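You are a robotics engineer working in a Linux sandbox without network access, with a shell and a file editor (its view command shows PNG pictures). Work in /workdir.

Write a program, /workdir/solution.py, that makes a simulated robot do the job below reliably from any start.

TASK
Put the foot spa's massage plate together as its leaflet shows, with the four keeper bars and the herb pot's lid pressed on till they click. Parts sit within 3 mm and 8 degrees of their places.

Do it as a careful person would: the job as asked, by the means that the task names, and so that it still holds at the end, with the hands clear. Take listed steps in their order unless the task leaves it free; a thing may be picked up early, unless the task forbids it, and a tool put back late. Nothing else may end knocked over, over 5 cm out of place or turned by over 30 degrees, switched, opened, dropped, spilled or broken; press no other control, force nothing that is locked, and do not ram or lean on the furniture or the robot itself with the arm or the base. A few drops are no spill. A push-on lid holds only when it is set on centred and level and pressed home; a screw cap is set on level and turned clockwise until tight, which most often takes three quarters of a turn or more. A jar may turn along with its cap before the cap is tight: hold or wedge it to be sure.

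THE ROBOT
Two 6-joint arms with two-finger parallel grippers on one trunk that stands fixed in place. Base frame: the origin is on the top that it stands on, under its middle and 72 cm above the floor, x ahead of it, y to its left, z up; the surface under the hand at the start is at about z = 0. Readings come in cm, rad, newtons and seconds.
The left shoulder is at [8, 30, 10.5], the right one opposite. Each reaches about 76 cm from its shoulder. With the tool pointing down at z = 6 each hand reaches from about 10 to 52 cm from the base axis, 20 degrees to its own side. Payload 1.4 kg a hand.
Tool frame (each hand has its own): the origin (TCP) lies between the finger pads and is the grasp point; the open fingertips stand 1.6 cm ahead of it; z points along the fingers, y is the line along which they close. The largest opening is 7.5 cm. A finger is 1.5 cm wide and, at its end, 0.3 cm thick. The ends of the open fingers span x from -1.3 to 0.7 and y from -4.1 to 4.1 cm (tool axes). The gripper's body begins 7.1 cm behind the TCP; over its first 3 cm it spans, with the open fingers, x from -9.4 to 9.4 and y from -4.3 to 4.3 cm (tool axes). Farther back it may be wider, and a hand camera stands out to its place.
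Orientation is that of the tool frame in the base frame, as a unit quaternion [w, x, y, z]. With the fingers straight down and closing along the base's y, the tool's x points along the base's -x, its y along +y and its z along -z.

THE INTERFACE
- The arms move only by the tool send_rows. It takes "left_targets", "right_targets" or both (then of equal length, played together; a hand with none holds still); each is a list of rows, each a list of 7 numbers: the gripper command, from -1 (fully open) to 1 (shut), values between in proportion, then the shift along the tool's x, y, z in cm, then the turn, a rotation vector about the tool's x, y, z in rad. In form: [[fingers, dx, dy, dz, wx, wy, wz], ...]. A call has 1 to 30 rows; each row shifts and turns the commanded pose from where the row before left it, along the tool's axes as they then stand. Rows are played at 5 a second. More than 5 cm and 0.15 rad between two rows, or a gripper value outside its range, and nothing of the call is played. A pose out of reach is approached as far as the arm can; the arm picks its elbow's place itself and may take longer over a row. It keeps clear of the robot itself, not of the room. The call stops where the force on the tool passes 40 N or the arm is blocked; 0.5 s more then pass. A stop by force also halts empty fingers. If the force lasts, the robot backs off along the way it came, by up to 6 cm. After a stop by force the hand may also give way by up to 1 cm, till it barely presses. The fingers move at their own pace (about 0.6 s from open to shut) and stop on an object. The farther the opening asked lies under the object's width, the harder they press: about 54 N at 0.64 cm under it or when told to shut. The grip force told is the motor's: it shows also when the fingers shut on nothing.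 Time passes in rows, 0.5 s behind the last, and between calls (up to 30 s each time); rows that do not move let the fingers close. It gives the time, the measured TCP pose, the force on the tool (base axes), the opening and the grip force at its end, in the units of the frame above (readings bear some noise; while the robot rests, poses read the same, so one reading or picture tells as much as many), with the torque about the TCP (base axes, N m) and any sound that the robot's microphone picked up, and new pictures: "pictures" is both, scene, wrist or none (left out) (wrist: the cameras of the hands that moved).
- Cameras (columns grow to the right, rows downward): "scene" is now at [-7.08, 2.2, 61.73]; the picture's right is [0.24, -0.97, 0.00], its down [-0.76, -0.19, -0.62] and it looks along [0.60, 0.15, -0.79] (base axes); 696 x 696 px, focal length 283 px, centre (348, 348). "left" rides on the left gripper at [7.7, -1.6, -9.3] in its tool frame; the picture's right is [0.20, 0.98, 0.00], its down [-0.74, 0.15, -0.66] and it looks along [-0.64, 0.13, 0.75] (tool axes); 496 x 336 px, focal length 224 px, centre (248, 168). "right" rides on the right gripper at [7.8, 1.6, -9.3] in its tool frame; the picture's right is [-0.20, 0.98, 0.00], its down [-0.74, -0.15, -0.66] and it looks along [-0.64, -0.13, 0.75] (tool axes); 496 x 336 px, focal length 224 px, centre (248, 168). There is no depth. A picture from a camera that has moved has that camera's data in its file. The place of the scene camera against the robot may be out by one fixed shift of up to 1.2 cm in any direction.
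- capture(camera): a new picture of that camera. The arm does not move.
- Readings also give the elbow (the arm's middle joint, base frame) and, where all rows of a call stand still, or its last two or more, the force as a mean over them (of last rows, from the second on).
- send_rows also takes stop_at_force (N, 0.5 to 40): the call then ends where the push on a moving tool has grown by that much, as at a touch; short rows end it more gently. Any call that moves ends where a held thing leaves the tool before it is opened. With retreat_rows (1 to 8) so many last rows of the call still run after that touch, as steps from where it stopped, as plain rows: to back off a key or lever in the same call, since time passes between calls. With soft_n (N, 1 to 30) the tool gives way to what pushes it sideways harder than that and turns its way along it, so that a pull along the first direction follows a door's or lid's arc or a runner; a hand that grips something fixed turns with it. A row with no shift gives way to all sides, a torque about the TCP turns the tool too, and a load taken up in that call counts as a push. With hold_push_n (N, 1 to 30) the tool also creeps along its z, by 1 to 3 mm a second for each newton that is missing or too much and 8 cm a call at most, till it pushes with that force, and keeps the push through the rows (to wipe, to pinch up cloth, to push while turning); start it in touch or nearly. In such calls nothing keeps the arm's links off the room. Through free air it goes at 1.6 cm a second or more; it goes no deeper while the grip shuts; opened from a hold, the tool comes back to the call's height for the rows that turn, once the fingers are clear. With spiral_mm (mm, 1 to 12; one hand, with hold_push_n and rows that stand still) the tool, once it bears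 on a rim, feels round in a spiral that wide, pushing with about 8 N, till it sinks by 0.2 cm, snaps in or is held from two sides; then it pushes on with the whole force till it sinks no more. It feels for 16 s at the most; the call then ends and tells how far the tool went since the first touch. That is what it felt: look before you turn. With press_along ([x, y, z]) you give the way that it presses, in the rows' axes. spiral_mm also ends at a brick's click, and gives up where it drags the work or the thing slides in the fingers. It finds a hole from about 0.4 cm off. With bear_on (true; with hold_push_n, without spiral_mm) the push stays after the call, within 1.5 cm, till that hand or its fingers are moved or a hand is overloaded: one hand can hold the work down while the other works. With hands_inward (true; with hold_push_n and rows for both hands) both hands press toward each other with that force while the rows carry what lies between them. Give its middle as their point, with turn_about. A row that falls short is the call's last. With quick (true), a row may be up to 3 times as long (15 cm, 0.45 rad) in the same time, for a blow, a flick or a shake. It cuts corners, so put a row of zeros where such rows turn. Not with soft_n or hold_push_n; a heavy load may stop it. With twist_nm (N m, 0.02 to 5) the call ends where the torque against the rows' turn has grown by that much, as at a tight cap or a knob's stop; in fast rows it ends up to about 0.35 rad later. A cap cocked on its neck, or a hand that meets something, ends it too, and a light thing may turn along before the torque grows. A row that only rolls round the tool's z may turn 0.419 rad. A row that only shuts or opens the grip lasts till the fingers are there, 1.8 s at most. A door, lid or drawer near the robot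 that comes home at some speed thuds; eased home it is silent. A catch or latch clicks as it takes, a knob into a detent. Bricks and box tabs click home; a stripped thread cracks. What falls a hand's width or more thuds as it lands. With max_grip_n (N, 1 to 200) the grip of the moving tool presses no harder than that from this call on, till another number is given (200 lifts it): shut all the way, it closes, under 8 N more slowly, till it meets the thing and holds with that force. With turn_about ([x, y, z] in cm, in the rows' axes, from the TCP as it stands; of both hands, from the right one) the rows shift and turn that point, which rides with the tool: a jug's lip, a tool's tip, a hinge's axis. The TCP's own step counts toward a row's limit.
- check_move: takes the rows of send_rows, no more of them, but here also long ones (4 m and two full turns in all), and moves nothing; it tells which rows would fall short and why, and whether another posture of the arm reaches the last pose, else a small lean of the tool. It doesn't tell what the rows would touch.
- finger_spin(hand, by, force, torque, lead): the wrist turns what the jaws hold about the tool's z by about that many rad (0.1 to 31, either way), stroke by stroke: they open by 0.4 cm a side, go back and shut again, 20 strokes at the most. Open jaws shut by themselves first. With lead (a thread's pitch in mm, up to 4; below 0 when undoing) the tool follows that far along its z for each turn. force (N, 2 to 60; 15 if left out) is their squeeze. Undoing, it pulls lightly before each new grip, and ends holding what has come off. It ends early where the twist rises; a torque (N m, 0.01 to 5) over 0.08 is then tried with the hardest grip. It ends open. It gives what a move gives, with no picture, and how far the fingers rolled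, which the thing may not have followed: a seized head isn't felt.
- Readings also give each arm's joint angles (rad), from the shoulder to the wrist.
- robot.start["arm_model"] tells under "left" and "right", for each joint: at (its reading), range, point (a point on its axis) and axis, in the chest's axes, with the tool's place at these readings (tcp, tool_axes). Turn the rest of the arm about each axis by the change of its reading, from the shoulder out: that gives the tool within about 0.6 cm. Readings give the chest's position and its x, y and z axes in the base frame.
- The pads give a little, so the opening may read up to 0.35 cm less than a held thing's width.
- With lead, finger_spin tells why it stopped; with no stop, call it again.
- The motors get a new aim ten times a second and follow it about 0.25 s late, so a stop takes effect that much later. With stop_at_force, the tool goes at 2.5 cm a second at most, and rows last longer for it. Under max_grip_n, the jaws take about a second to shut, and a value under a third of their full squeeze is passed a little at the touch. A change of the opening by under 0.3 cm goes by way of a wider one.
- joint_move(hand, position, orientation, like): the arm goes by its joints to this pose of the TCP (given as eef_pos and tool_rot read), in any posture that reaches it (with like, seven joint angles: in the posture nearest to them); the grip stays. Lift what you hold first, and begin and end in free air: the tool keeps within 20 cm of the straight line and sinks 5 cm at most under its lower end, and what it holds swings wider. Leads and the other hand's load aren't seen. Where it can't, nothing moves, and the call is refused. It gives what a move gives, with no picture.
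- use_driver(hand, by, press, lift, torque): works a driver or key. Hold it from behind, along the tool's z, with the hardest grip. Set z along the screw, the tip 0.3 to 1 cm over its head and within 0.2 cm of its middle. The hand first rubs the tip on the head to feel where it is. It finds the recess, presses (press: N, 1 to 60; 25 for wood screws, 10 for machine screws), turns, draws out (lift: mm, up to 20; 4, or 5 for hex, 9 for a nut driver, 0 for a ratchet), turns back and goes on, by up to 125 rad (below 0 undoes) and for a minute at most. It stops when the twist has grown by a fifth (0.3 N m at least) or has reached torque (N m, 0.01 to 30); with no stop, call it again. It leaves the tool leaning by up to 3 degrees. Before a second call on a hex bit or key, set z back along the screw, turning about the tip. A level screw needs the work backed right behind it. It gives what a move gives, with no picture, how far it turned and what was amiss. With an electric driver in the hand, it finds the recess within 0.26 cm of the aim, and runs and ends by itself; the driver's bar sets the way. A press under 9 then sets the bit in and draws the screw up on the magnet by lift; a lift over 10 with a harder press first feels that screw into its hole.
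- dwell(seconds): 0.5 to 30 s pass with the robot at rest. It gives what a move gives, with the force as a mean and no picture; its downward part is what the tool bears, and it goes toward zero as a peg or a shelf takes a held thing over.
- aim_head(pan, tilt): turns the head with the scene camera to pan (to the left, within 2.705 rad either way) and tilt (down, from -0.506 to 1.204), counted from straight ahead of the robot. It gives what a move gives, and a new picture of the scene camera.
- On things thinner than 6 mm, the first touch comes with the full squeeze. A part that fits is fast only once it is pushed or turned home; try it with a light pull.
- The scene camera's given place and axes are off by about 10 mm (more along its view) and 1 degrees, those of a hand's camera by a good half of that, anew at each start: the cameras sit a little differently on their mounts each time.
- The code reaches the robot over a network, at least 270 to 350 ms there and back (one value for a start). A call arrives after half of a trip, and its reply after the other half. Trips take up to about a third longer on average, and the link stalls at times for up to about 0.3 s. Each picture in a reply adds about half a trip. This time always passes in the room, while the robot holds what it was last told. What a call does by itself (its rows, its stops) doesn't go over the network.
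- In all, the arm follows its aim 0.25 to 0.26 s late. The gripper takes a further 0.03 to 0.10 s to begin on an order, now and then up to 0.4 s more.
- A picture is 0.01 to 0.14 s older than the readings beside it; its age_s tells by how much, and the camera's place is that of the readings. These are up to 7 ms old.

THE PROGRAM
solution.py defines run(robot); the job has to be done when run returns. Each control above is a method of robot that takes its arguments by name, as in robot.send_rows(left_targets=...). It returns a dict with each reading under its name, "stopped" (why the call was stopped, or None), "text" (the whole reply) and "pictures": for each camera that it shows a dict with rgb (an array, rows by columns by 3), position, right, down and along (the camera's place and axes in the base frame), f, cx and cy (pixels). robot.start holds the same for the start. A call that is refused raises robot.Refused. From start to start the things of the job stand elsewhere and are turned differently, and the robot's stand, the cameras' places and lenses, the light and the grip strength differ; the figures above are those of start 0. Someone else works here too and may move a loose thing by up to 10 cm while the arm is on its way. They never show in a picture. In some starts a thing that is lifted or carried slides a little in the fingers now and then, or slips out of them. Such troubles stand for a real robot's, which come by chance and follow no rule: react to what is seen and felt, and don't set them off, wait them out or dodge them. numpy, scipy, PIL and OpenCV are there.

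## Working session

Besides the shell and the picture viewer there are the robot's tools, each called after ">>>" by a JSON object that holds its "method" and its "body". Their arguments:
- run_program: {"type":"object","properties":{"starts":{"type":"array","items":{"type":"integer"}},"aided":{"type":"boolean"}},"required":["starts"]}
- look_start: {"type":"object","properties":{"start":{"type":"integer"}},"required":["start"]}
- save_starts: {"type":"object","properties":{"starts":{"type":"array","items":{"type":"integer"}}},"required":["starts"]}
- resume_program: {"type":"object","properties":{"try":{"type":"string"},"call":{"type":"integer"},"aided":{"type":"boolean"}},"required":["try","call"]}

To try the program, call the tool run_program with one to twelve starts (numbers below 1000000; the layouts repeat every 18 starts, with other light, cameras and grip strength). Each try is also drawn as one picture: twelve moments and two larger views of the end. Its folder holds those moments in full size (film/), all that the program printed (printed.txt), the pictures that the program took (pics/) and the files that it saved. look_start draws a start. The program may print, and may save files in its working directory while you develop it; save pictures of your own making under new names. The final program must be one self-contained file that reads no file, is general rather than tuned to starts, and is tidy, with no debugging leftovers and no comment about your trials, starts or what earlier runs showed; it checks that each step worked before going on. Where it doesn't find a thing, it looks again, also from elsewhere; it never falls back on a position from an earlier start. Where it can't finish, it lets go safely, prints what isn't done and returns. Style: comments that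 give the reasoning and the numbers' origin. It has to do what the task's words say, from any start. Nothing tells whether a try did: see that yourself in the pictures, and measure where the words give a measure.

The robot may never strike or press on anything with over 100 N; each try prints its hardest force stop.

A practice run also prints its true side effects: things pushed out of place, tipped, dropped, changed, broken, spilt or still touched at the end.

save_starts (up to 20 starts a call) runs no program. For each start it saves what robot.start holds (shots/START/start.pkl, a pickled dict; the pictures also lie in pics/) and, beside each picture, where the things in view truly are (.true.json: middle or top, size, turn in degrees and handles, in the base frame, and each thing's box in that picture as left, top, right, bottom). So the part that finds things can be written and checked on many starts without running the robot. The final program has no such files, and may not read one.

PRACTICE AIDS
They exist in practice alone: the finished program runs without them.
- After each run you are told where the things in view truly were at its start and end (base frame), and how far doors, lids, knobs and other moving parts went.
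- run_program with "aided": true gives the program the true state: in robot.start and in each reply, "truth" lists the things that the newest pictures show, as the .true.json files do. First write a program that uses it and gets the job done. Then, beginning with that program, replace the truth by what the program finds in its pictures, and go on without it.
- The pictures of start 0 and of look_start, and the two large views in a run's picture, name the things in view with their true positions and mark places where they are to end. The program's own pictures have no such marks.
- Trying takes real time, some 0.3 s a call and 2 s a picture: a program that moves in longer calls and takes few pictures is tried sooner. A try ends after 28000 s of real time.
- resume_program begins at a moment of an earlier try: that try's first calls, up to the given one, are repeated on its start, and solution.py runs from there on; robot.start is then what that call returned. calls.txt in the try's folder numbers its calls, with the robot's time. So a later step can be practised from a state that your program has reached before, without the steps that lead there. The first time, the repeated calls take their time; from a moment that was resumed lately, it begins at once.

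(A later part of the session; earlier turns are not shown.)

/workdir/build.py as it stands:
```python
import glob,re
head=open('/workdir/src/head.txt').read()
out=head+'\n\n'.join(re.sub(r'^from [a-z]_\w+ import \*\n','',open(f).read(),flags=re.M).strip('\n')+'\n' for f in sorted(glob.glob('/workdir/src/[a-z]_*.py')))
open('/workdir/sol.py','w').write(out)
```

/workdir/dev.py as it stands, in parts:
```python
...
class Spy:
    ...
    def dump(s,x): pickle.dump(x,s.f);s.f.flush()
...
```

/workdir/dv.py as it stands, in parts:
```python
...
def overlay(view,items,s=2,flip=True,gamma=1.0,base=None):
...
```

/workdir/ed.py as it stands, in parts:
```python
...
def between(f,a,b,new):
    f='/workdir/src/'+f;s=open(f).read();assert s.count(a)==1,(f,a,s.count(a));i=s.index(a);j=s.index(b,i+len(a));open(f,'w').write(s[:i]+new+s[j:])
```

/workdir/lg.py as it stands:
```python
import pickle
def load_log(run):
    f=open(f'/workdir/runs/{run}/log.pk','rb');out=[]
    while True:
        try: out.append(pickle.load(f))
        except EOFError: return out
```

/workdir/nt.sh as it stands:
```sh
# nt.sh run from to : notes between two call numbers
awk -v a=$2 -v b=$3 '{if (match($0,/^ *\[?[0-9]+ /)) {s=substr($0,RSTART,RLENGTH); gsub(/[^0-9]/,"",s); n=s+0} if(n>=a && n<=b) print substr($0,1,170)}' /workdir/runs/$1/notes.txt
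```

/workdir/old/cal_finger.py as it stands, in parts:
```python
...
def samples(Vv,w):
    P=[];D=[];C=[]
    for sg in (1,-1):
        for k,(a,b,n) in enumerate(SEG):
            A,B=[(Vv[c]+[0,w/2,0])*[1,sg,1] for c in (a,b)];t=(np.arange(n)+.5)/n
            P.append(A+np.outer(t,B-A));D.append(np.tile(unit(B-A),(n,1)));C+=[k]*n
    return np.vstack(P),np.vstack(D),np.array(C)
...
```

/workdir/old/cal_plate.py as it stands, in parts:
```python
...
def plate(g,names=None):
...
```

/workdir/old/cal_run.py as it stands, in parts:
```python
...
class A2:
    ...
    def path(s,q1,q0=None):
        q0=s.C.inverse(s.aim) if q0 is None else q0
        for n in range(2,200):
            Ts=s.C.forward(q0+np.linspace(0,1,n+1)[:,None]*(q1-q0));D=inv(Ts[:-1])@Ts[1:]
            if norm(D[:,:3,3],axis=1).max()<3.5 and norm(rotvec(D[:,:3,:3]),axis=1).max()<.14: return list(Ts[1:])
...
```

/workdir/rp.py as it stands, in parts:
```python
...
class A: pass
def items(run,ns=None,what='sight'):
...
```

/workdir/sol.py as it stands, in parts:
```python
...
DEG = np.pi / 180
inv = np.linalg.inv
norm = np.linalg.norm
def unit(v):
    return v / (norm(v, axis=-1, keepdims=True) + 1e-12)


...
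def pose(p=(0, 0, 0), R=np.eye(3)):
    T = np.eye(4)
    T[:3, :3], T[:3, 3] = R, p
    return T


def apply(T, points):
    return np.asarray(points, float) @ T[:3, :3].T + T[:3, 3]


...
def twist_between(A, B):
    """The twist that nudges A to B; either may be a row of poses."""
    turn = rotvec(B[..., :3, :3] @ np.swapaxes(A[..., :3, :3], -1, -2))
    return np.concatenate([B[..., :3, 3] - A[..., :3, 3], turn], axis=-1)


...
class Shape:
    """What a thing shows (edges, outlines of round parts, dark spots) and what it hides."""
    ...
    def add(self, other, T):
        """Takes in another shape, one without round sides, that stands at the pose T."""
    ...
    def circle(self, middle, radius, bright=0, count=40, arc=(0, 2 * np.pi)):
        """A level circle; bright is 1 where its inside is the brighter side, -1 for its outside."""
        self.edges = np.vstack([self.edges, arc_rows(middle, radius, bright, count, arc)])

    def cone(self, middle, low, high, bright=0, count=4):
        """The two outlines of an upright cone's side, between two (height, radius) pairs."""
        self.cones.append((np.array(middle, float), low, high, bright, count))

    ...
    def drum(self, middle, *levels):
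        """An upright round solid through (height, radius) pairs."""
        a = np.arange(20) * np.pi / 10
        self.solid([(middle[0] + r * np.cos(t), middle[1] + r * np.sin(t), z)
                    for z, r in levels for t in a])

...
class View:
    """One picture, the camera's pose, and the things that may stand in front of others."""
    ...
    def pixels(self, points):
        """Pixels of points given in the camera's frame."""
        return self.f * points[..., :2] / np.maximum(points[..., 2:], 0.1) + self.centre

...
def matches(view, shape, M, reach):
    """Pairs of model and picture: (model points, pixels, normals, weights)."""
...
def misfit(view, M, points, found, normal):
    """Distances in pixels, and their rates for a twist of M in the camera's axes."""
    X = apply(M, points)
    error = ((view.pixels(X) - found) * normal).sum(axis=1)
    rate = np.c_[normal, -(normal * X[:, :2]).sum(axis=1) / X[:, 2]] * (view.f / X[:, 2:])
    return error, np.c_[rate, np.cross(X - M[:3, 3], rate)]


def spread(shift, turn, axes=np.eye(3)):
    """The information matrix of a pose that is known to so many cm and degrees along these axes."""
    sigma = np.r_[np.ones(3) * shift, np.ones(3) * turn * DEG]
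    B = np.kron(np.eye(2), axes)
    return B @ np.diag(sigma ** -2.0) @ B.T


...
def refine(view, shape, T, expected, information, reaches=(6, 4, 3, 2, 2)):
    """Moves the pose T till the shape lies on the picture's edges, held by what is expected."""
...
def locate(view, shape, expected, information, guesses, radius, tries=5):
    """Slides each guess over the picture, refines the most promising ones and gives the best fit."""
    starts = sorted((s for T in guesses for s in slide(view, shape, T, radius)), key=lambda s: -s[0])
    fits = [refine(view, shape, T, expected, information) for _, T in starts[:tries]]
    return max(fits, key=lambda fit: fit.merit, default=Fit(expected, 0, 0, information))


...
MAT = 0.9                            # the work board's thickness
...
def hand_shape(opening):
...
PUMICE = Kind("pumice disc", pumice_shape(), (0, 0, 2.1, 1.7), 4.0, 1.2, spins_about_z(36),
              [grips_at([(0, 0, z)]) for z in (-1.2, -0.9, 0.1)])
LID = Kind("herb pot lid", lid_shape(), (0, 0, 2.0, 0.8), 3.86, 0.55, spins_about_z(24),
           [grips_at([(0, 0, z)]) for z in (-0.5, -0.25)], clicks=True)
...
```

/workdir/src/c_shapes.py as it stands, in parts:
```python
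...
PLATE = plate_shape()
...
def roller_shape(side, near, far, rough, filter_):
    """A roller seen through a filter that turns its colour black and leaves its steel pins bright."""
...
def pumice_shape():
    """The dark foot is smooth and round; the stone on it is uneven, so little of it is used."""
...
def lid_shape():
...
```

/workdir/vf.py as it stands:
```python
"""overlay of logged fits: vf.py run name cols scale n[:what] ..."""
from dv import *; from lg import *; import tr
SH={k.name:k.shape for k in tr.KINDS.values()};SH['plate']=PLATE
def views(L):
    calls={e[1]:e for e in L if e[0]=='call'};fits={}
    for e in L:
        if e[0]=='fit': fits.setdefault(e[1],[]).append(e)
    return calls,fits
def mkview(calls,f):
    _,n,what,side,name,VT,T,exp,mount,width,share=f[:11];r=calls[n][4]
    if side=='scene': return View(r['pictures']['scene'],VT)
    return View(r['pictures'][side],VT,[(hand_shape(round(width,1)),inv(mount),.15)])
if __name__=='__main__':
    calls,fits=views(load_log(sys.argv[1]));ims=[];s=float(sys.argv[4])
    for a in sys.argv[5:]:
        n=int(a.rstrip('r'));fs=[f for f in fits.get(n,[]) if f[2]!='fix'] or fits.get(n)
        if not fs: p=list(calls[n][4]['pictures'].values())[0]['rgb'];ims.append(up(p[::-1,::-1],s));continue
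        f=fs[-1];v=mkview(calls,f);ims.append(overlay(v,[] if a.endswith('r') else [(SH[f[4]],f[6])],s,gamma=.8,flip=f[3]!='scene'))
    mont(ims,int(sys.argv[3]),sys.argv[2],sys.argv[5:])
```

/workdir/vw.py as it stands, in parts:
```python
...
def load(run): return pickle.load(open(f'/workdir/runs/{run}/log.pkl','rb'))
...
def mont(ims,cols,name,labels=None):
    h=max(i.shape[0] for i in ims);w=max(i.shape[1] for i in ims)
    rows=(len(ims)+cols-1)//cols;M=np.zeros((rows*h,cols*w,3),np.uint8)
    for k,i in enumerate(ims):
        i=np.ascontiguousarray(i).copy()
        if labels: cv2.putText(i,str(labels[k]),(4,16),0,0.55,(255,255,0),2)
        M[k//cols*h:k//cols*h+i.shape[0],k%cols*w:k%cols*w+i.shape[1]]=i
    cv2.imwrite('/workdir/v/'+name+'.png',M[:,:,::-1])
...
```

View /workdir/v/b.png

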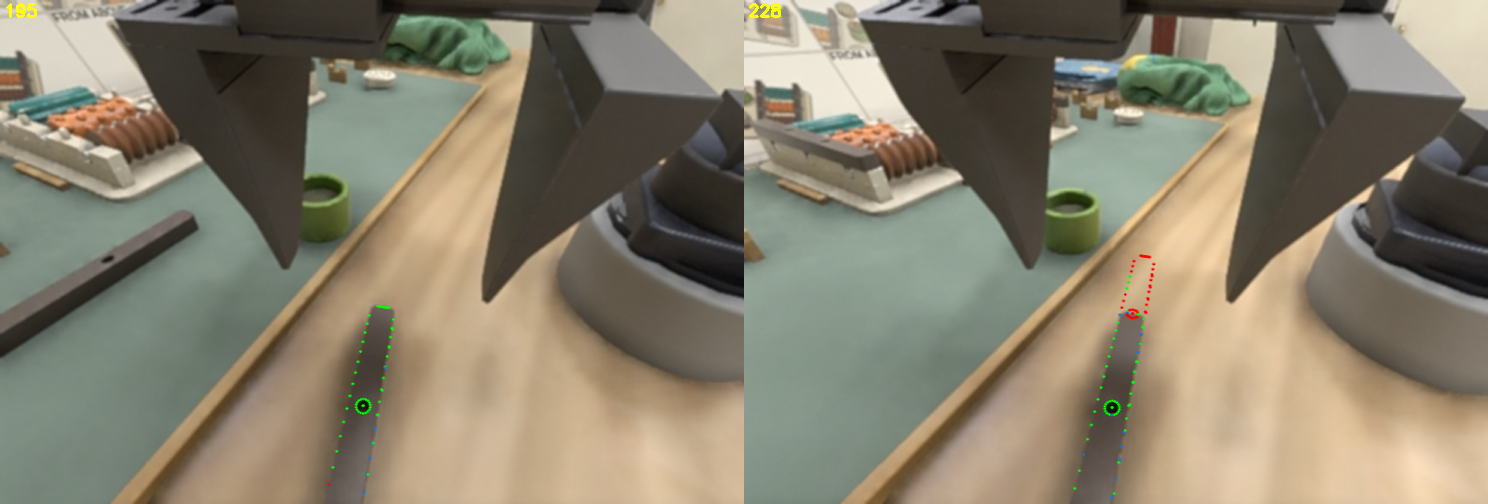

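```bash
cd /workdir; bash nt.sh 014_start8 296 372 | cut -c1-130 | grep -v "fix . 0.[789].*)$" | head -50; python3 cl.py 014_start8 312 318 | cut -c1-150; grep -n "send_rows" runs/014_start8/calls.txt | sed -n 1,3p | cut -c1-200; cat cl.py
```

```text
   298 hand 0.94/86 (-0.1 0.0 0.2 | 0.4 -0.2 -0.1)
   settled in 1 (0.0 0.1 1.4 | -0.4 -0.2 0.0)
  299 lower [41.2 1.4 3.2] tilt 15 pitch 14 side -1 roll 10 (0.0 0.1 18.4 | -0.4 -0.2 0.0)
   lowered in 1 (1.9 -1.4 1.3 | -0.6 -0.4 -0.1) [0.2, -0.1, 1.2] True
   304 check 0.90/74 (1.4 -1.9 -5.3 | 2.1 4.1 -0.0) NO
   307 sight pumice disc 0.81/72 (-1.2 -2.4 -8.1 | 0.9 0.5 0.0)[41.2 1.0 2.5]
308 t773 TAKE pumice disc left [41.2 1.0 2.5] tilt 14 pitch 9 side 5 roll 40 gap 1.2 
   settled in 2 (0.2 -0.5 0.9 | 0.1 -0.0 -0.1)
   sunk in 0 (0.2 0.2 1.9 | 0.1 -0.1 -0.3)
   width 3.86
   315 hand 0.94/87 (-1.6 0.6 -1.5 | -0.4 1.2 0.1)
   settled in 4 (-0.6 -0.5 -1.0 | -0.1 -0.1 0.0)
   320 hand 0.90/87 (-0.0 0.0 0.1 | 0.2 -0.1 -0.0)
   settled in 4 (0.3 -0.7 0.8 | 0.0 -0.0 -0.2)
  324 lower [41.2 1.4 3.2] tilt 15 pitch 14 side -1 roll 10 (0.3 -0.7 17.8 | 0.0 -0.0 -0.2)
   lowered in 2 (-1.7 0.1 3.9 | -0.2 -0.1 -0.1) [-0.7, 1.2, 18.2] FAILED
326 t816 >> the pumice disc did not go in; lifting it for another try
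   329 hand 0.99/87 (-0.0 0.1 0.0 | -0.2 -0.0 0.1)
   settled in 2 (-0.5 0.1 -2.1 | 0.2 0.3 0.0)
   332 hand 0.97/86 (0.1 -0.1 -0.2 | 1.2 -0.1 -0.3)
   settled in 2 (-0.0 -0.2 -0.5 | -0.1 -0.0 -0.1)
  334 lower [41.2 1.4 3.2] tilt 15 pitch 14 side 0 roll 19 (-0.0 -0.2 16.5 | -0.1 -0.0 -0.1)
   lowered in 2 (-1.2 1.7 4.2 | -0.4 -0.5 -0.1) [-1.0, 0.9, 16.7] FAILED
336 t837 >> the pumice disc did not go in; lifting it for another try
   339 hand 0.97/88 (0.1 0.1 -0.2 | -0.9 0.1 0.2)
   settled in 2 (0.4 0.1 0.8 | -0.2 0.5 0.1)
   342 hand 0.89/88 (-0.2 -0.0 0.6 | 0.5 0.4 -0.1)
   settled in 4 (-0.2 0.1 -0.0 | -0.1 -0.1 -0.1)
  346 lower [41.2 1.4 3.2] tilt 16 pitch 14 side 1 roll 19 (-0.2 0.1 17.0 | -0.1 -0.1 -0.1)
   lowered in 1 (1.7 -2.0 0.9 | -0.5 -0.5 -0.2) [-0.1, -0.8, 2.2] True
   351 check 0.92/74 (1.8 -1.8 -5.2 | 3.1 3.5 -0.0) NO
   354 sight pumice disc 0.83/72 (-0.2 -1.4 -7.6 | 0.9 0.7 0.0)[41.3 1.0 2.5]
355 t878 TAKE pumice disc left [41.3 1.0 2.5] tilt 14 pitch 10 side 5 roll 38 gap 1.2 
   settled in 2 (0.5 0.1 -0.4 | 0.2 -0.0 -0.0)
   sunk in 0 (0.1 1.4 0.1 | -0.2 -0.2 -0.2)
   width 4.1
   362 hand 0.96/90 (-1.6 0.6 -1.5 | -0.5 1.1 0.1)
   settled in 4 (-0.9 0.5 -1.6 | -0.0 0.0 0.0)
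   367 hand 0.93/89 (0.0 0.0 -0.0 | 0.5 -0.3 -0.1)
   settled in 3 (-0.2 -0.3 -0.3 | 0.0 -0.3 -0.2)
  370 lower [41.2 1.4 3.2] tilt 15 pitch 14 side -2 roll 9 (-0.2 -0.3 16.7 | 0.0 -0.3 -0.2)
   lowered in 1 (2.3 0.5 -2.0 | -0.1 -0.6 0.1) [-3.7, 3.0, -0.1] True
312 l 4 [41.51, 0.92, 4.55] [3.7, -1.5, 5.0] 3.86 [-0.  0.  0.]  
313 l 8 [41.82, 0.79, 8.96] [-4.0, 3.5, -2.3] 3.86 [-0.81  0.24 -4.49]  
314 l 8 [41.1, 1.3, 8.42] [3.8, -2.4, 0.1] 3.86 [ 0.55 -0.24  0.16]  
315 l 1 [41.1, 1.3, 8.42] [3.5, -2.5, 1.1] 3.86 [-0.  0.  0.]  
316 l 7 [41.15, 1.47, 6.64] [3.9, -2.8, -0.3] 3.86 [ 0.58 -0.09  1.87]  
317 l 7 [41.29, 1.45, 6.75] [1.8, -3.4, 0.1] 3.86 [-0.24  0.05 -0.08]  
318 l 6 [41.4, 1.24, 7.19] [-0.4, 0.3, 0.8] 3.86 [-0.12 -0.04  0.  ]  
1:1 5.6 s send_rows
5:5 25.5 s send_rows
6:6 26.7 s send_rows
"""cl.py run a b: calls"""
from lg import *; import sys,numpy as np
for e in load_log(sys.argv[1]):
    if e[0]=='call' and int(sys.argv[2])<=e[1]<=int(sys.argv[3]):
        kw,r=e[3],e[4];d='left' if 'left_targets' in kw else 'right'
        if e[2]!='send_rows': print(e[1],e[2],r['text'][:200] if e[2]=='check_move' else '');continue
        print(e[1],d[0],len(kw[d+'_targets']),r[d+'_eef_pos'],r[d+'_force'],r[d+'_gripper_width'],np.sum(kw[d+'_targets'],axis=0)[1:4].round(2),r.get('heard',''),r['stopped'] or '')
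```

```bash
cd /workdir; cat > st2.py <<'E'
from rp import *
import os,pickle
out=[]
for run in sorted(os.listdir('runs')):
    if run[:3] not in('011','012','013','014'): continue
    L=load_log(run);calls,fits=views(L)
    tp=[t for e in L if e[0]=='call' for t in e[4].get('truth',[]) if t['name']=='massage plate'][0]['centre']
    for what in('hand','check','sight'):
      for n,v,a,b,f,kind in items(run,None,what):
        if kind is not PUMICE or not v.fixed: continue
        sh=b.plate[:3,3]-[tp[0],tp[1],MAT]
        t=[t for t in calls[n][4].get('truth',[]) if 'pumice' in t['name']]
        if not t: continue
        out.append((run,n,what,calls[n][4]['pictures'][f[3]],f[5],f[8],f[9],b.plate,f[6],f[7],np.array(t[0]['centre'])+sh,f[10]))
pickle.dump(out,open('pum.pk','wb'))
E
python3 st2.py; cat > st3.py <<'E'
from rp import *
import pickle,collections
D=pickle.load(open('pum.pk','rb'));G=collections.defaultdict(list)
for run,n,what,pic,VT,mount,width,P,T,exp,true,share in D:
    e=(T[:3,3]-true)*10
    if norm(e)<15: G[(what,run)].append(e)
for k in sorted(G): print(k,len(G[k]),np.median(G[k],axis=0).round(1))
E
python3 st3.py | awk '{printf "%s | ", $0; if(NR%2==0) print ""}' | tr -d "'"
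```

```text
Traceback (most recent call last):
  File "/workdir/st2.py", line 7, in <module>
    tp=[t for e in L if e[0]=='call' for t in e[4].get('truth',[]) if t['name']=='massage plate'][0]['centre']
       ~~~~~~~~~~~~~~~~~~~~~~~~~~~~~~~~~~~~~~~~~~~~~~~~~~~~~~~~~~~~~~~~~~~~~~~~~~~~~~~~~~~~~~~~~~^^^
IndexError: list index out of range
Traceback (most recent call last):
  File "/workdir/st3.py", line 3, in <module>
    D=pickle.load(open('pum.pk','rb'));G=collections.defaultdict(list)
                  ~~~~^^^^^^^^^^^^^^^
FileNotFoundError: [Errno 2] No such file or directory: 'pum.pk'
```

```bash
cd /workdir; sed -i "s/^    tp=\(.*\)\[0\]\['centre'\]$/    tp=\1\n    if not tp: continue\n    tp=tp[0]['centre']/" st2.py; python3 st2.py; python3 st3.py | awk '{printf "%s | ", $0; if(NR%2==0) print ""}' | tr -d "'"
```

```text
(check, 012_start13) 2 [ 0.8  0.3 -3.7] | (check, 012_start4) 1 [ 0.3  0.1 -1.6] | 
(check, 012_start5) 1 [-0.2 -0.5 -3.2] | (check, 013_start1) 1 [-0.7 -0.1 -2. ] | 
(check, 013_start15) 1 [ 0.2  1.2 -3.8] | (check, 013_start16) 5 [ 0.8 -0.1 -4.5] | 
(check, 013_start2) 4 [ 0.8 -0.6 -4.7] | (check, 013_start3) 2 [-0.3 -0.5 -3.7] | 
(check, 013_start6) 2 [-0.6  0.8 -3.2] | (check, 014_start0) 1 [-0.8  0.3 -3.3] | 
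(check, 014_start10) 1 [-0.  -0.7 -2.2] | (check, 014_start11) 1 [0.8 1.6 0.7] | 
(check, 014_start12) 1 [-0.6 -1.  -3.6] | (check, 014_start14) 2 [ 0.  -0.2  1.7] | 
(check, 014_start7) 3 [-0.5  1.3 -4.4] | (check, 014_start8) 12 [ 0.3 -1.8 -5. ] | 
(hand, 012_start13) 6 [ 2.4 -0.5 -5.2] | (hand, 012_start4) 2 [ 0.   1.4 -4.9] | 
(hand, 012_start5) 2 [ 0.6 -3.3 -3.9] | (hand, 013_start1) 2 [ 0.6  1.9 -5.1] | 
(hand, 013_start15) 3 [-0.  2. -4.] | (hand, 013_start16) 10 [ 2.2 -0.3 -4.7] | 
(hand, 013_start2) 9 [ 2.4 -1.1 -4.3] | (hand, 013_start3) 4 [ 0.4  0.1 -4.1] | 
(hand, 013_start6) 4 [-0.1  3.2 -4.2] | (hand, 014_start0) 4 [-0.8  0.1 -3.9] | 
(hand, 014_start10) 4 [-0.3  1.  -3.9] | (hand, 014_start11) 2 [-2.   0.1 -5.9] | 
(hand, 014_start12) 2 [ 0.4 -3.2 -3.5] | (hand, 014_start14) 8 [ 0.9 -2.5 -4.7] | 
(hand, 014_start7) 7 [ 0.1  2.7 -4.9] | (hand, 014_start8) 54 [ 1.2 -3.  -5.4] | 
(sight, 012_start13) 2 [ 0.4  0.6 -3.1] | (sight, 012_start4) 1 [ 0.5 -4.4 -5.2] | 
(sight, 013_start15) 1 [-1.2 -2.3 -0.4] | (sight, 013_start16) 5 [ 0.5  2.7 -6.4] | 
(sight, 013_start2) 4 [ 0.   0.  -4.6] | (sight, 013_start3) 2 [-0.2  1.  -2.9] | 
(sight, 013_start6) 2 [-0.1  3.1 -4.5] | (sight, 014_start0) 1 [ 0.1 -2.6 -0.5] | 
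(sight, 014_start14) 1 [ 0.3 -3.  -6.5] | (sight, 014_start7) 3 [-0.2  3.2 -2.5] | 
(sight, 014_start8) 15 [ 0.1 -3.6 -6.6] | 
```

```bash
cd /workdir; cat > st4.py <<'E'
from rp import *
import pickle,collections
D=pickle.load(open('pum.pk','rb'));seen=set();ims=[];lab=[]
want=sys.argv[1].split(',')
for run,n,what,pic,VT,mount,width,P,T,exp,true,share in D:
    if (run,what) in seen or what not in want or norm(T[:3,3]-true)>1.5: continue
    seen.add((run,what));v=View(pic,VT,[(hand_shape(round(width,1)),inv(mount),.15)]);TT=pose(true,T[:3,:3] if what=='hand' else np.eye(3))
    s=4;u,w=v.pixels(apply(inv(v.T),true));u=495-u;w=335-w;h=42
    im=overlay(v,[(PUMICE.shape,TT)],s,gamma=.7);im=cv2.copyMakeBorder(im,600,600,600,600,0);x,y=int(s*(u-h))+600,int(s*(w-h))+600
    ims.append(im[y:y+2*s*h,x:x+2*s*h].copy());lab.append(run[1:3]+run[9:]+what)
mont(ims[-int(sys.argv[2]):],4,'a',lab[-int(sys.argv[2]):])
E
python3 st4.py check,hand,sight 12
```

```text
(no output)
```

View /workdir/v/a.png

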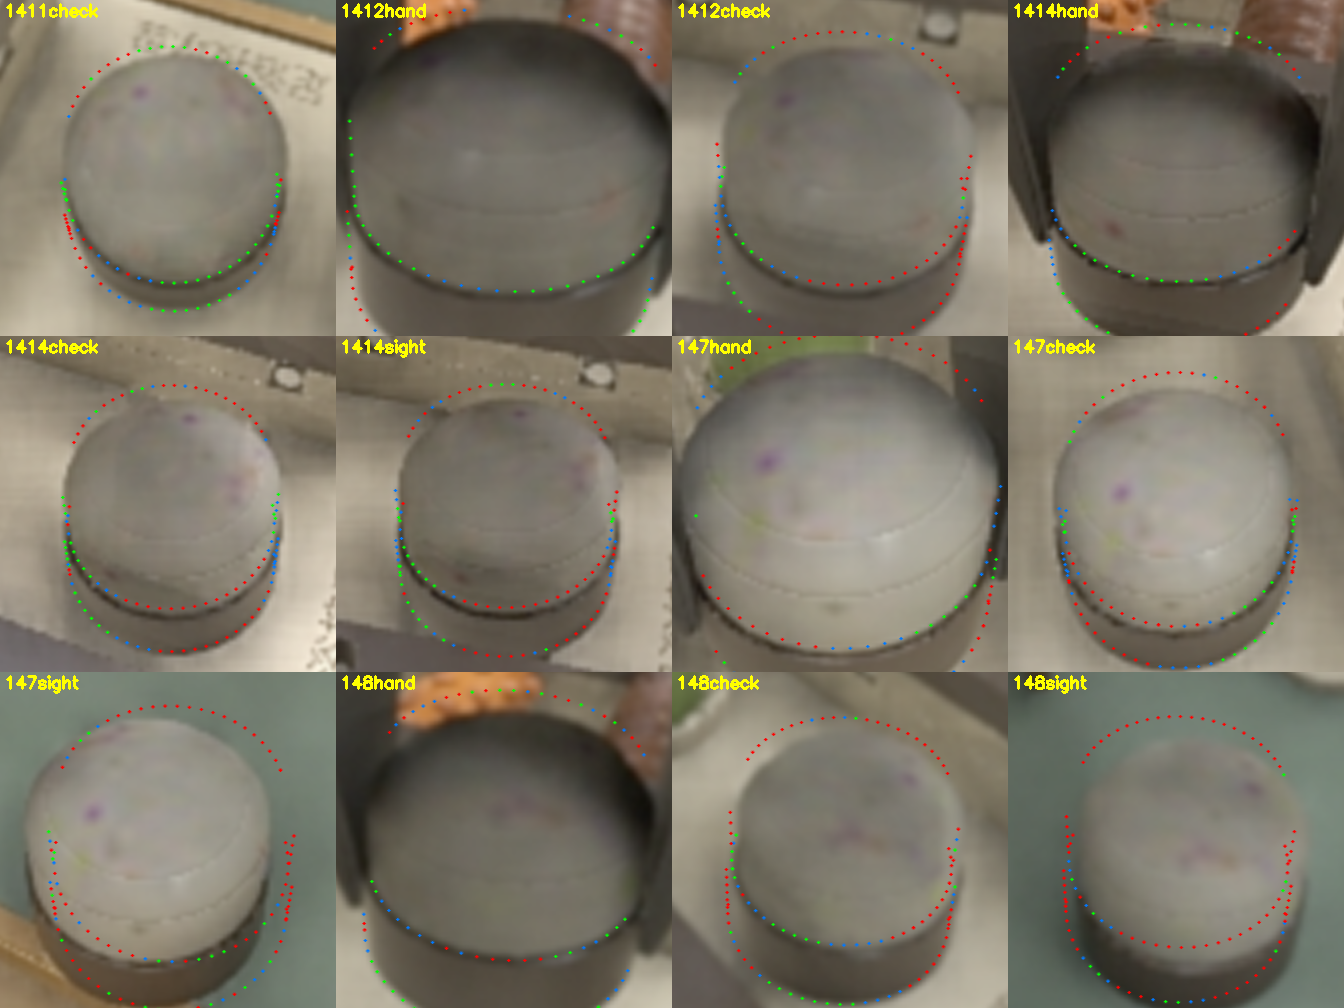

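```bash
cd /workdir; cat > st5.py <<'E'
from rp import *
import pickle,collections
from scipy.optimize import least_squares
D=pickle.load(open('pum.pk','rb'));cnt=collections.Counter();I=[]
for run,n,what,pic,VT,mount,width,P,T,exp,true,share in D:
    if cnt[run,what]>=(1 if what=='hand' else 2) or norm(T[:3,3]-true)>1.2 or (what!='hand' and min(abs(true[2]-z) for z in(1.7,2.6,3.2))>.06): continue
    cnt[run,what]+=1;v=View(pic,VT,[(hand_shape(round(width,1)),inv(mount),.15)]);I.append((v,pose(true,T[:3,:3] if what=='hand' else np.eye(3)),what,run))
def shape(p):
    zb,rb,zf,rf,rs,zc,rc=p;s=Shape()
    s.circle((0,0,zb),rb,count=60);s.circle((0,0,zf),rf,count=60)
    s.cone((0,0),(-1.6,rb),(-.5,rb),count=6);s.cone((0,0),(-.1,rs),(.6,rs),count=4);s.caps.append((zc,rc,rc,0))
    s.drum((0,0),(zb,rb),(zf-.11,rb));s.drum((0,0),(zf,rf-.09),(zc-.35,rf-.09),(zc+.1,rc-.3));return s
def parts(p):
    zb,rb,zf,rf,rs,zc,rc=p;full=shape(p);out=[]
    for k in range(5):
        s=Shape();s.solids=full.solids
        if k==0: s.edges=full.edges[:60]
        if k==1: s.edges=full.edges[60:]
        if k in(2,3): s.cones=[full.cones[k-2]]
        if k==4: s.caps=full.caps
        out.append(s)
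    return out
if __name__=='__main__':
  p=np.array([-1.7,2.05,-.33,1.97,1.95,1.2,1.7]);print(len(I))
  for it in range(5):
    S=shape(p);A=[[],[],[],[],[]];errs=[]
    for v,TT,what,run in I:
        f=refine(v,S,TT,TT,spread(.02,2 if what=='hand' else .3),(4,3,2));M=inv(v.T)@f.T;errs.append(f.share)
        for k,s in enumerate(parts(p)):
            pts,found,normal,w=matches(v,s,M,3)
            if not len(pts): continue
            e,rate=misfit(v,M,pts,found,normal);out=unit(pts*[1,1,0])@M[:3,:3].T
            A[k].append(np.c_[(rate[:,:3]*M[:3,2]).sum(1),(rate[:,:3]*out).sum(1),e,w])
    d=[]
    for k in range(5):
        a=np.vstack(A[k]);J=a[:,:2] if k in(0,1,4) else a[:,1:2]
        r=least_squares(lambda x:(J@x+a[:,2])*np.sqrt(a[:,3]),np.zeros(J.shape[1]),loss='cauchy',f_scale=.7);d.append(r.x)
    p=p+np.r_[d[0],d[1],d[3],d[4]];print(p.round(2),'side',d[2].round(2),'share',np.mean(errs).round(2))
  S=shape(p)
  for S in(PUMICE.shape,S):
    E=collections.defaultdict(list)
    for v,TT,what,run in I:
        f=locate(v,S,TT,spread(.4,5),[TT],8,2);e=f.T[:3,3]-TT[:3,3];ray=unit(TT[:3,3]-v.T[:3,3]);E[what].append((e@ray*10,norm(e-ray*(e@ray))*10,f.share,norm(twist_between(f.T,TT)[3:5])/DEG))
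    for k in E: print(k,np.mean(E[k],0).round(2),np.std(E[k],0).round(2),np.max(np.abs(E[k]),0).round(1))
E
python3 st5.py
```

```text
56
[-1.73  2.07 -0.3   2.    1.98  1.19  1.74] side [-0.] share 0.7
[-1.72  2.08 -0.29  2.01  2.    1.17  1.76] side [-0.] share 0.78
[-1.72  2.09 -0.28  2.02  2.01  1.15  1.78] side [-0.] share 0.79
[-1.72  2.09 -0.27  2.03  2.01  1.14  1.78] side [-0.01] share 0.79
[-1.72  2.09 -0.26  2.04  2.02  1.14  1.78] side [-0.01] share 0.79
hand [3.42 1.14 0.88 0.89] [2.2  0.56 0.05 0.73] [5.9 2.  1.  2.4]
check [3.   1.44 0.85 1.41] [2.42 1.19 0.06 1.16] [6.1 6.7 1.  4.1]
sight [3.72 2.25 0.84 1.55] [2.3  1.7  0.05 0.94] [7.2 7.3 0.9 3.4]
hand [-0.03  0.68  0.94  1.84] [0.7  0.4  0.04 0.89] [1.6 1.5 1.  3.7]
check [-0.36  0.74  0.89  1.17] [0.94 0.34 0.05 0.73] [2.6 1.6 1.  2.7]
sight [0.21 1.43 0.91 0.63] [0.97 1.12 0.07 0.28] [2.3 3.8 1.  1.1]
```

```bash
cd /workdir; python3 - <<'E'
from ed import *
between('src/c_shapes.py','def pumice_shape():','def lid_shape():','''def pumice_shape():
    """The dark foot is smooth and round; the domed stone on it is less even, so it has fewer samples."""
    s = Shape()
    s.circle((0, 0, -1.71), 2.09, count=60)
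    s.circle((0, 0, -0.27), 2.03, count=60)
    s.cone((0, 0), (-1.6, 2.09), (-0.5, 2.09), count=6)
    s.cone((0, 0), (-0.1, 2.01), (0.6, 2.01), count=4)
    s.caps.append((1.14, 1.78, 1.78, 0))
    s.drum((0, 0), (-1.71, 2.09), (-0.38, 2.09))
    s.drum((0, 0), (-0.27, 1.94), (0.8, 1.94), (1.24, 1.48))
    return s


''')
E
cat ed.py; sed -n '/def pumice_shape/,/def lid_shape/p' src/c_shapes.py | tail -5; cat > st6.py <<'E'
from rp import *
import os,collections
E=collections.defaultdict(list)
for run in sorted(os.listdir('runs')):
    if run[:3] not in sys.argv[1].split(','): continue
    L=load_log(run);calls,fits=views(L)
    tp=[t for e in L if e[0]=='call' for t in e[4].get('truth',[]) if t['name']=='massage plate']
    if not tp: continue
    tp=tp[0]['centre']
    for what in('hand','check','sight'):
      for n,v,a,b,f,kind in items(run,None,what):
        if not v.fixed: continue
        sh=b.plate[:3,3]-[tp[0],tp[1],MAT]
        t=[np.array(t['centre'])+sh for t in calls[n][4].get('truth',[]) if kind.name.split()[0] in t['name'] and ('lid' in t['name'])==(kind is LID)]
        if not t: continue
        e=min((f[6][:3,3]-x for x in t),key=norm)*10
        if norm(e)>12: continue
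        ray=unit(f[6][:3,3]-v.T[:3,3]);E[kind.name,what].append(np.r_[e@ray,e@v.T[:3,0],e@np.cross(ray,v.T[:3,0]),e[2],norm(e[:2])])
for k in sorted(E): print(k,len(E[k]),np.median(E[k],0).round(1),np.std(E[k],0).round(1))
E
python3 st6.py 013,014
```

```text
def sub(f,a,b):
    f='/workdir/src/'+f if f[1]=='_' and f[0]<'l' else f
    s=open(f).read();assert s.count(a)==1,(f,a,s.count(a));open(f,'w').write(s.replace(a,b))
def between(f,a,b,new):
    f='/workdir/src/'+f;s=open(f).read();assert s.count(a)==1,(f,a,s.count(a));i=s.index(a);j=s.index(b,i+len(a));open(f,'w').write(s[:i]+new+s[j:])
    s.drum((0, 0), (-0.29, 1.9), (1.1, 1.9), (1.62, 1.55))
    return s


def lid_shape():
('brown roller', 'check') 32 [ 1.4  0.2  0.1 -1.2  1.5] [1.  1.4 0.6 0.7 0.8]
('brown roller', 'hand') 66 [ 0.3  0.   0.1 -0.   1.4] [1.  1.2 0.6 0.9 0.6]
('brown roller', 'sight') 26 [ 0.2  0.4  0.2 -0.2  2.9] [1.3 3.1 0.7 0.9 1.5]
('herb pot', 'check') 14 [-1.5 -0.  -0.2  0.9  0.9] [1.  0.4 0.5 0.9 0.6]
('herb pot', 'hand') 28 [ 0.   0.1 -0.3 -0.2  0.6] [0.6 0.5 0.4 0.6 0.3]
('herb pot', 'sight') 11 [ 0.4  0.   1.  -0.   2.1] [1.3 1.5 1.5 0.4 1.2]
('herb pot lid', 'hand') 32 [ 0.2 -0.3  0.2 -0.1  0.7] [0.5 0.4 0.6 0.4 0.4]
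('herb pot lid', 'sight') 5 [ 0.   0.2 -0.1 -0.4  1.8] [0.6 1.9 0.6 0.5 1.2]
('keeper bar', 'hand') 123 [-0.2  0.   0.1  0.2  0.8] [1.  0.4 0.9 0.6 0.7]
('keeper bar', 'sight') 57 [ 0.2  0.3 -0.3 -0.4  3. ] [1.7 2.4 2.  0.8 1.8]
('orange roller', 'check') 32 [ 1.8  0.5  0.  -1.4  1.5] [0.9 1.  0.3 0.7 0.5]
('orange roller', 'hand') 70 [ 2.   0.4  0.3 -1.   1.9] [1.  1.  0.4 0.9 0.6]
('orange roller', 'sight') 24 [-0.2 -0.4  0.2  0.4  3.1] [2.6 2.9 0.9 1.9 1.7]
('pumice disc', 'check') 36 [ 4.3 -0.4 -1.7 -4.4  1.3] [2.  0.7 1.3 2.1 0.7]
('pumice disc', 'hand') 113 [ 5.5 -0.5 -1.7 -4.9  3. ] [1.3 0.7 0.7 1.2 0.8]
('pumice disc', 'sight') 34 [ 6.7 -0.7 -1.3 -6.3  2.9] [3.4 1.4 1.8 3.4 1.1]
('teal roller', 'check') 31 [ 1.8  0.1  0.  -1.4  1.6] [0.8 0.9 0.6 0.6 0.7]
('teal roller', 'hand') 62 [ 2.6  0.1  0.2 -1.3  2.1] [0.9 1.  0.5 0.7 0.8]
('teal roller', 'sight') 29 [ 1.9 -0.1 -0.6 -2.   1.8] [0.9 2.3 0.6 0.6 1.4]Traceback (most recent call last):
  File "<stdin>", line 2, in <module>
  File "/workdir/ed.py", line 5, in between
    f='/workdir/src/'+f;s=open(f).read();assert s.count(a)==1,(f,a,s.count(a));i=s.index(a);j=s.index(b,i+len(a));open(f,'w').write(s[:i]+new+s[j:])
                          ~~~~^^^
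FileNotFoundError: [Errno 2] No such file or directory: '/workdir/src/src/c_shapes.py'
```

```bash
cd /workdir; python3 - <<'E'
from ed import *
between('c_shapes.py','def pumice_shape():','def lid_shape():','''def pumice_shape():
    """The dark foot is smooth and round; the domed stone on it is less even, so it has fewer samples."""
    s = Shape()
    s.circle((0, 0, -1.71), 2.09, count=60)
    s.circle((0, 0, -0.27), 2.03, count=60)
    s.cone((0, 0), (-1.6, 2.09), (-0.5, 2.09), count=6)
    s.cone((0, 0), (-0.1, 2.01), (0.6, 2.01), count=4)
    s.caps.append((1.14, 1.78, 1.78, 0))
    s.drum((0, 0), (-1.71, 2.09), (-0.38, 2.09))
    s.drum((0, 0), (-0.27, 1.94), (0.8, 1.94), (1.24, 1.48))
    return s


''')
E
python3 build.py; cat > st7.py <<'E'
from rp import *
import os,collections,pickle
from scipy.optimize import least_squares
if not os.path.exists('rol.pk'):
  I=collections.defaultdict(list)
  for run in sorted(os.listdir('runs')):
    if run[:3] not in('013','014'): continue
    L=load_log(run);calls,fits=views(L);tp=[t for e in L if e[0]=='call' for t in e[4].get('truth',[]) if t['name']=='massage plate'][0]['centre']
    for what in('hand','check'):
      for i,(n,v,a,b,f,kind) in enumerate(items(run,None,what)):
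        if not v.fixed or not kind.lies or what=='hand' and i%2: continue
        sh=b.plate[:3,3]-[tp[0],tp[1],MAT];t=[np.array(t['centre'])+sh for t in calls[n][4].get('truth',[]) if kind.name.split()[0] in t['name']]
        if t:
            t=min(t,key=lambda x:norm(x-f[6][:3,3]))
            if norm(t-f[6][:3,3])<.6: I[kind.name].append((calls[n][4]['pictures'][f[3]],f[5],f[8],f[9],pose(t,f[6][:3,:3]),what,b.plate))
  pickle.dump(dict(I),open('rol.pk','wb'))
I=pickle.load(open('rol.pk','rb'))
for name,p0,rough,flt in(('brown roller',(1.44,1.5,1.5),.04,(-1.4,0,2.5)),('orange roller',(1.42,1.19,1.2),.1,(-1.1,0,2.5)),('teal roller',(1.48,1.31,1.33),.12,(2.5,-1.4,0))):
    V=[]
    for pic,VT,mount,width,TT,what,P in I[name]:
        v=View(pic,VT,[(hand_shape(round(width,1)),inv(mount),.15)]+[(PLATE,inv(VT)@P,0)]*(what=='check'));V.append((v,TT,what))
    for ds in(0,-.02,-.04):
        S=roller_shape(p0[0]+ds,p0[1]+ds,p0[2]+ds,rough,flt);E=collections.defaultdict(list)
        for v,TT,what in V:
            f=refine(v,S,TT,TT,spread(.4,5));e=f.T[:3,3]-TT[:3,3];ray=unit(TT[:3,3]-v.T[:3,3]);E[what].append((e@ray*10,e[2]*10,norm(e[:2])*10,f.share))
        print(name,ds,*[f'{k} {np.mean(E[k],0).round(2)}' for k in E])
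E
python3 st7.py
```

```text
brown roller 0 hand [-0.08  0.17  1.2   0.89] check [ 0.98 -0.78  1.37  0.92]
brown roller -0.02 hand [-0.82  0.75  1.26  0.9 ] check [ 0.83 -0.61  1.37  0.92]
brown roller -0.04 hand [-1.55  1.32  1.48  0.91] check [ 0.66 -0.44  1.4   0.92]
orange roller 0 hand [ 2.48 -1.59  2.2   0.89] check [ 1.75 -1.45  1.45  0.89]
orange roller -0.02 hand [ 1.6  -0.92  1.72  0.88] check [ 0.86 -0.68  1.18  0.89]
orange roller -0.04 hand [ 0.68 -0.22  1.29  0.87] check [-0.08  0.13  1.05  0.87]
teal roller 0 hand [ 1.98 -1.09  1.98  0.93] check [ 1.51 -1.22  1.36  0.95]
teal roller -0.02 hand [ 1.04 -0.41  1.52  0.92] check [ 0.02 -0.    1.06  0.94]
teal roller -0.04 hand [0.04 0.33 1.25 0.92] check [-1.47  1.22  1.28  0.93]
```

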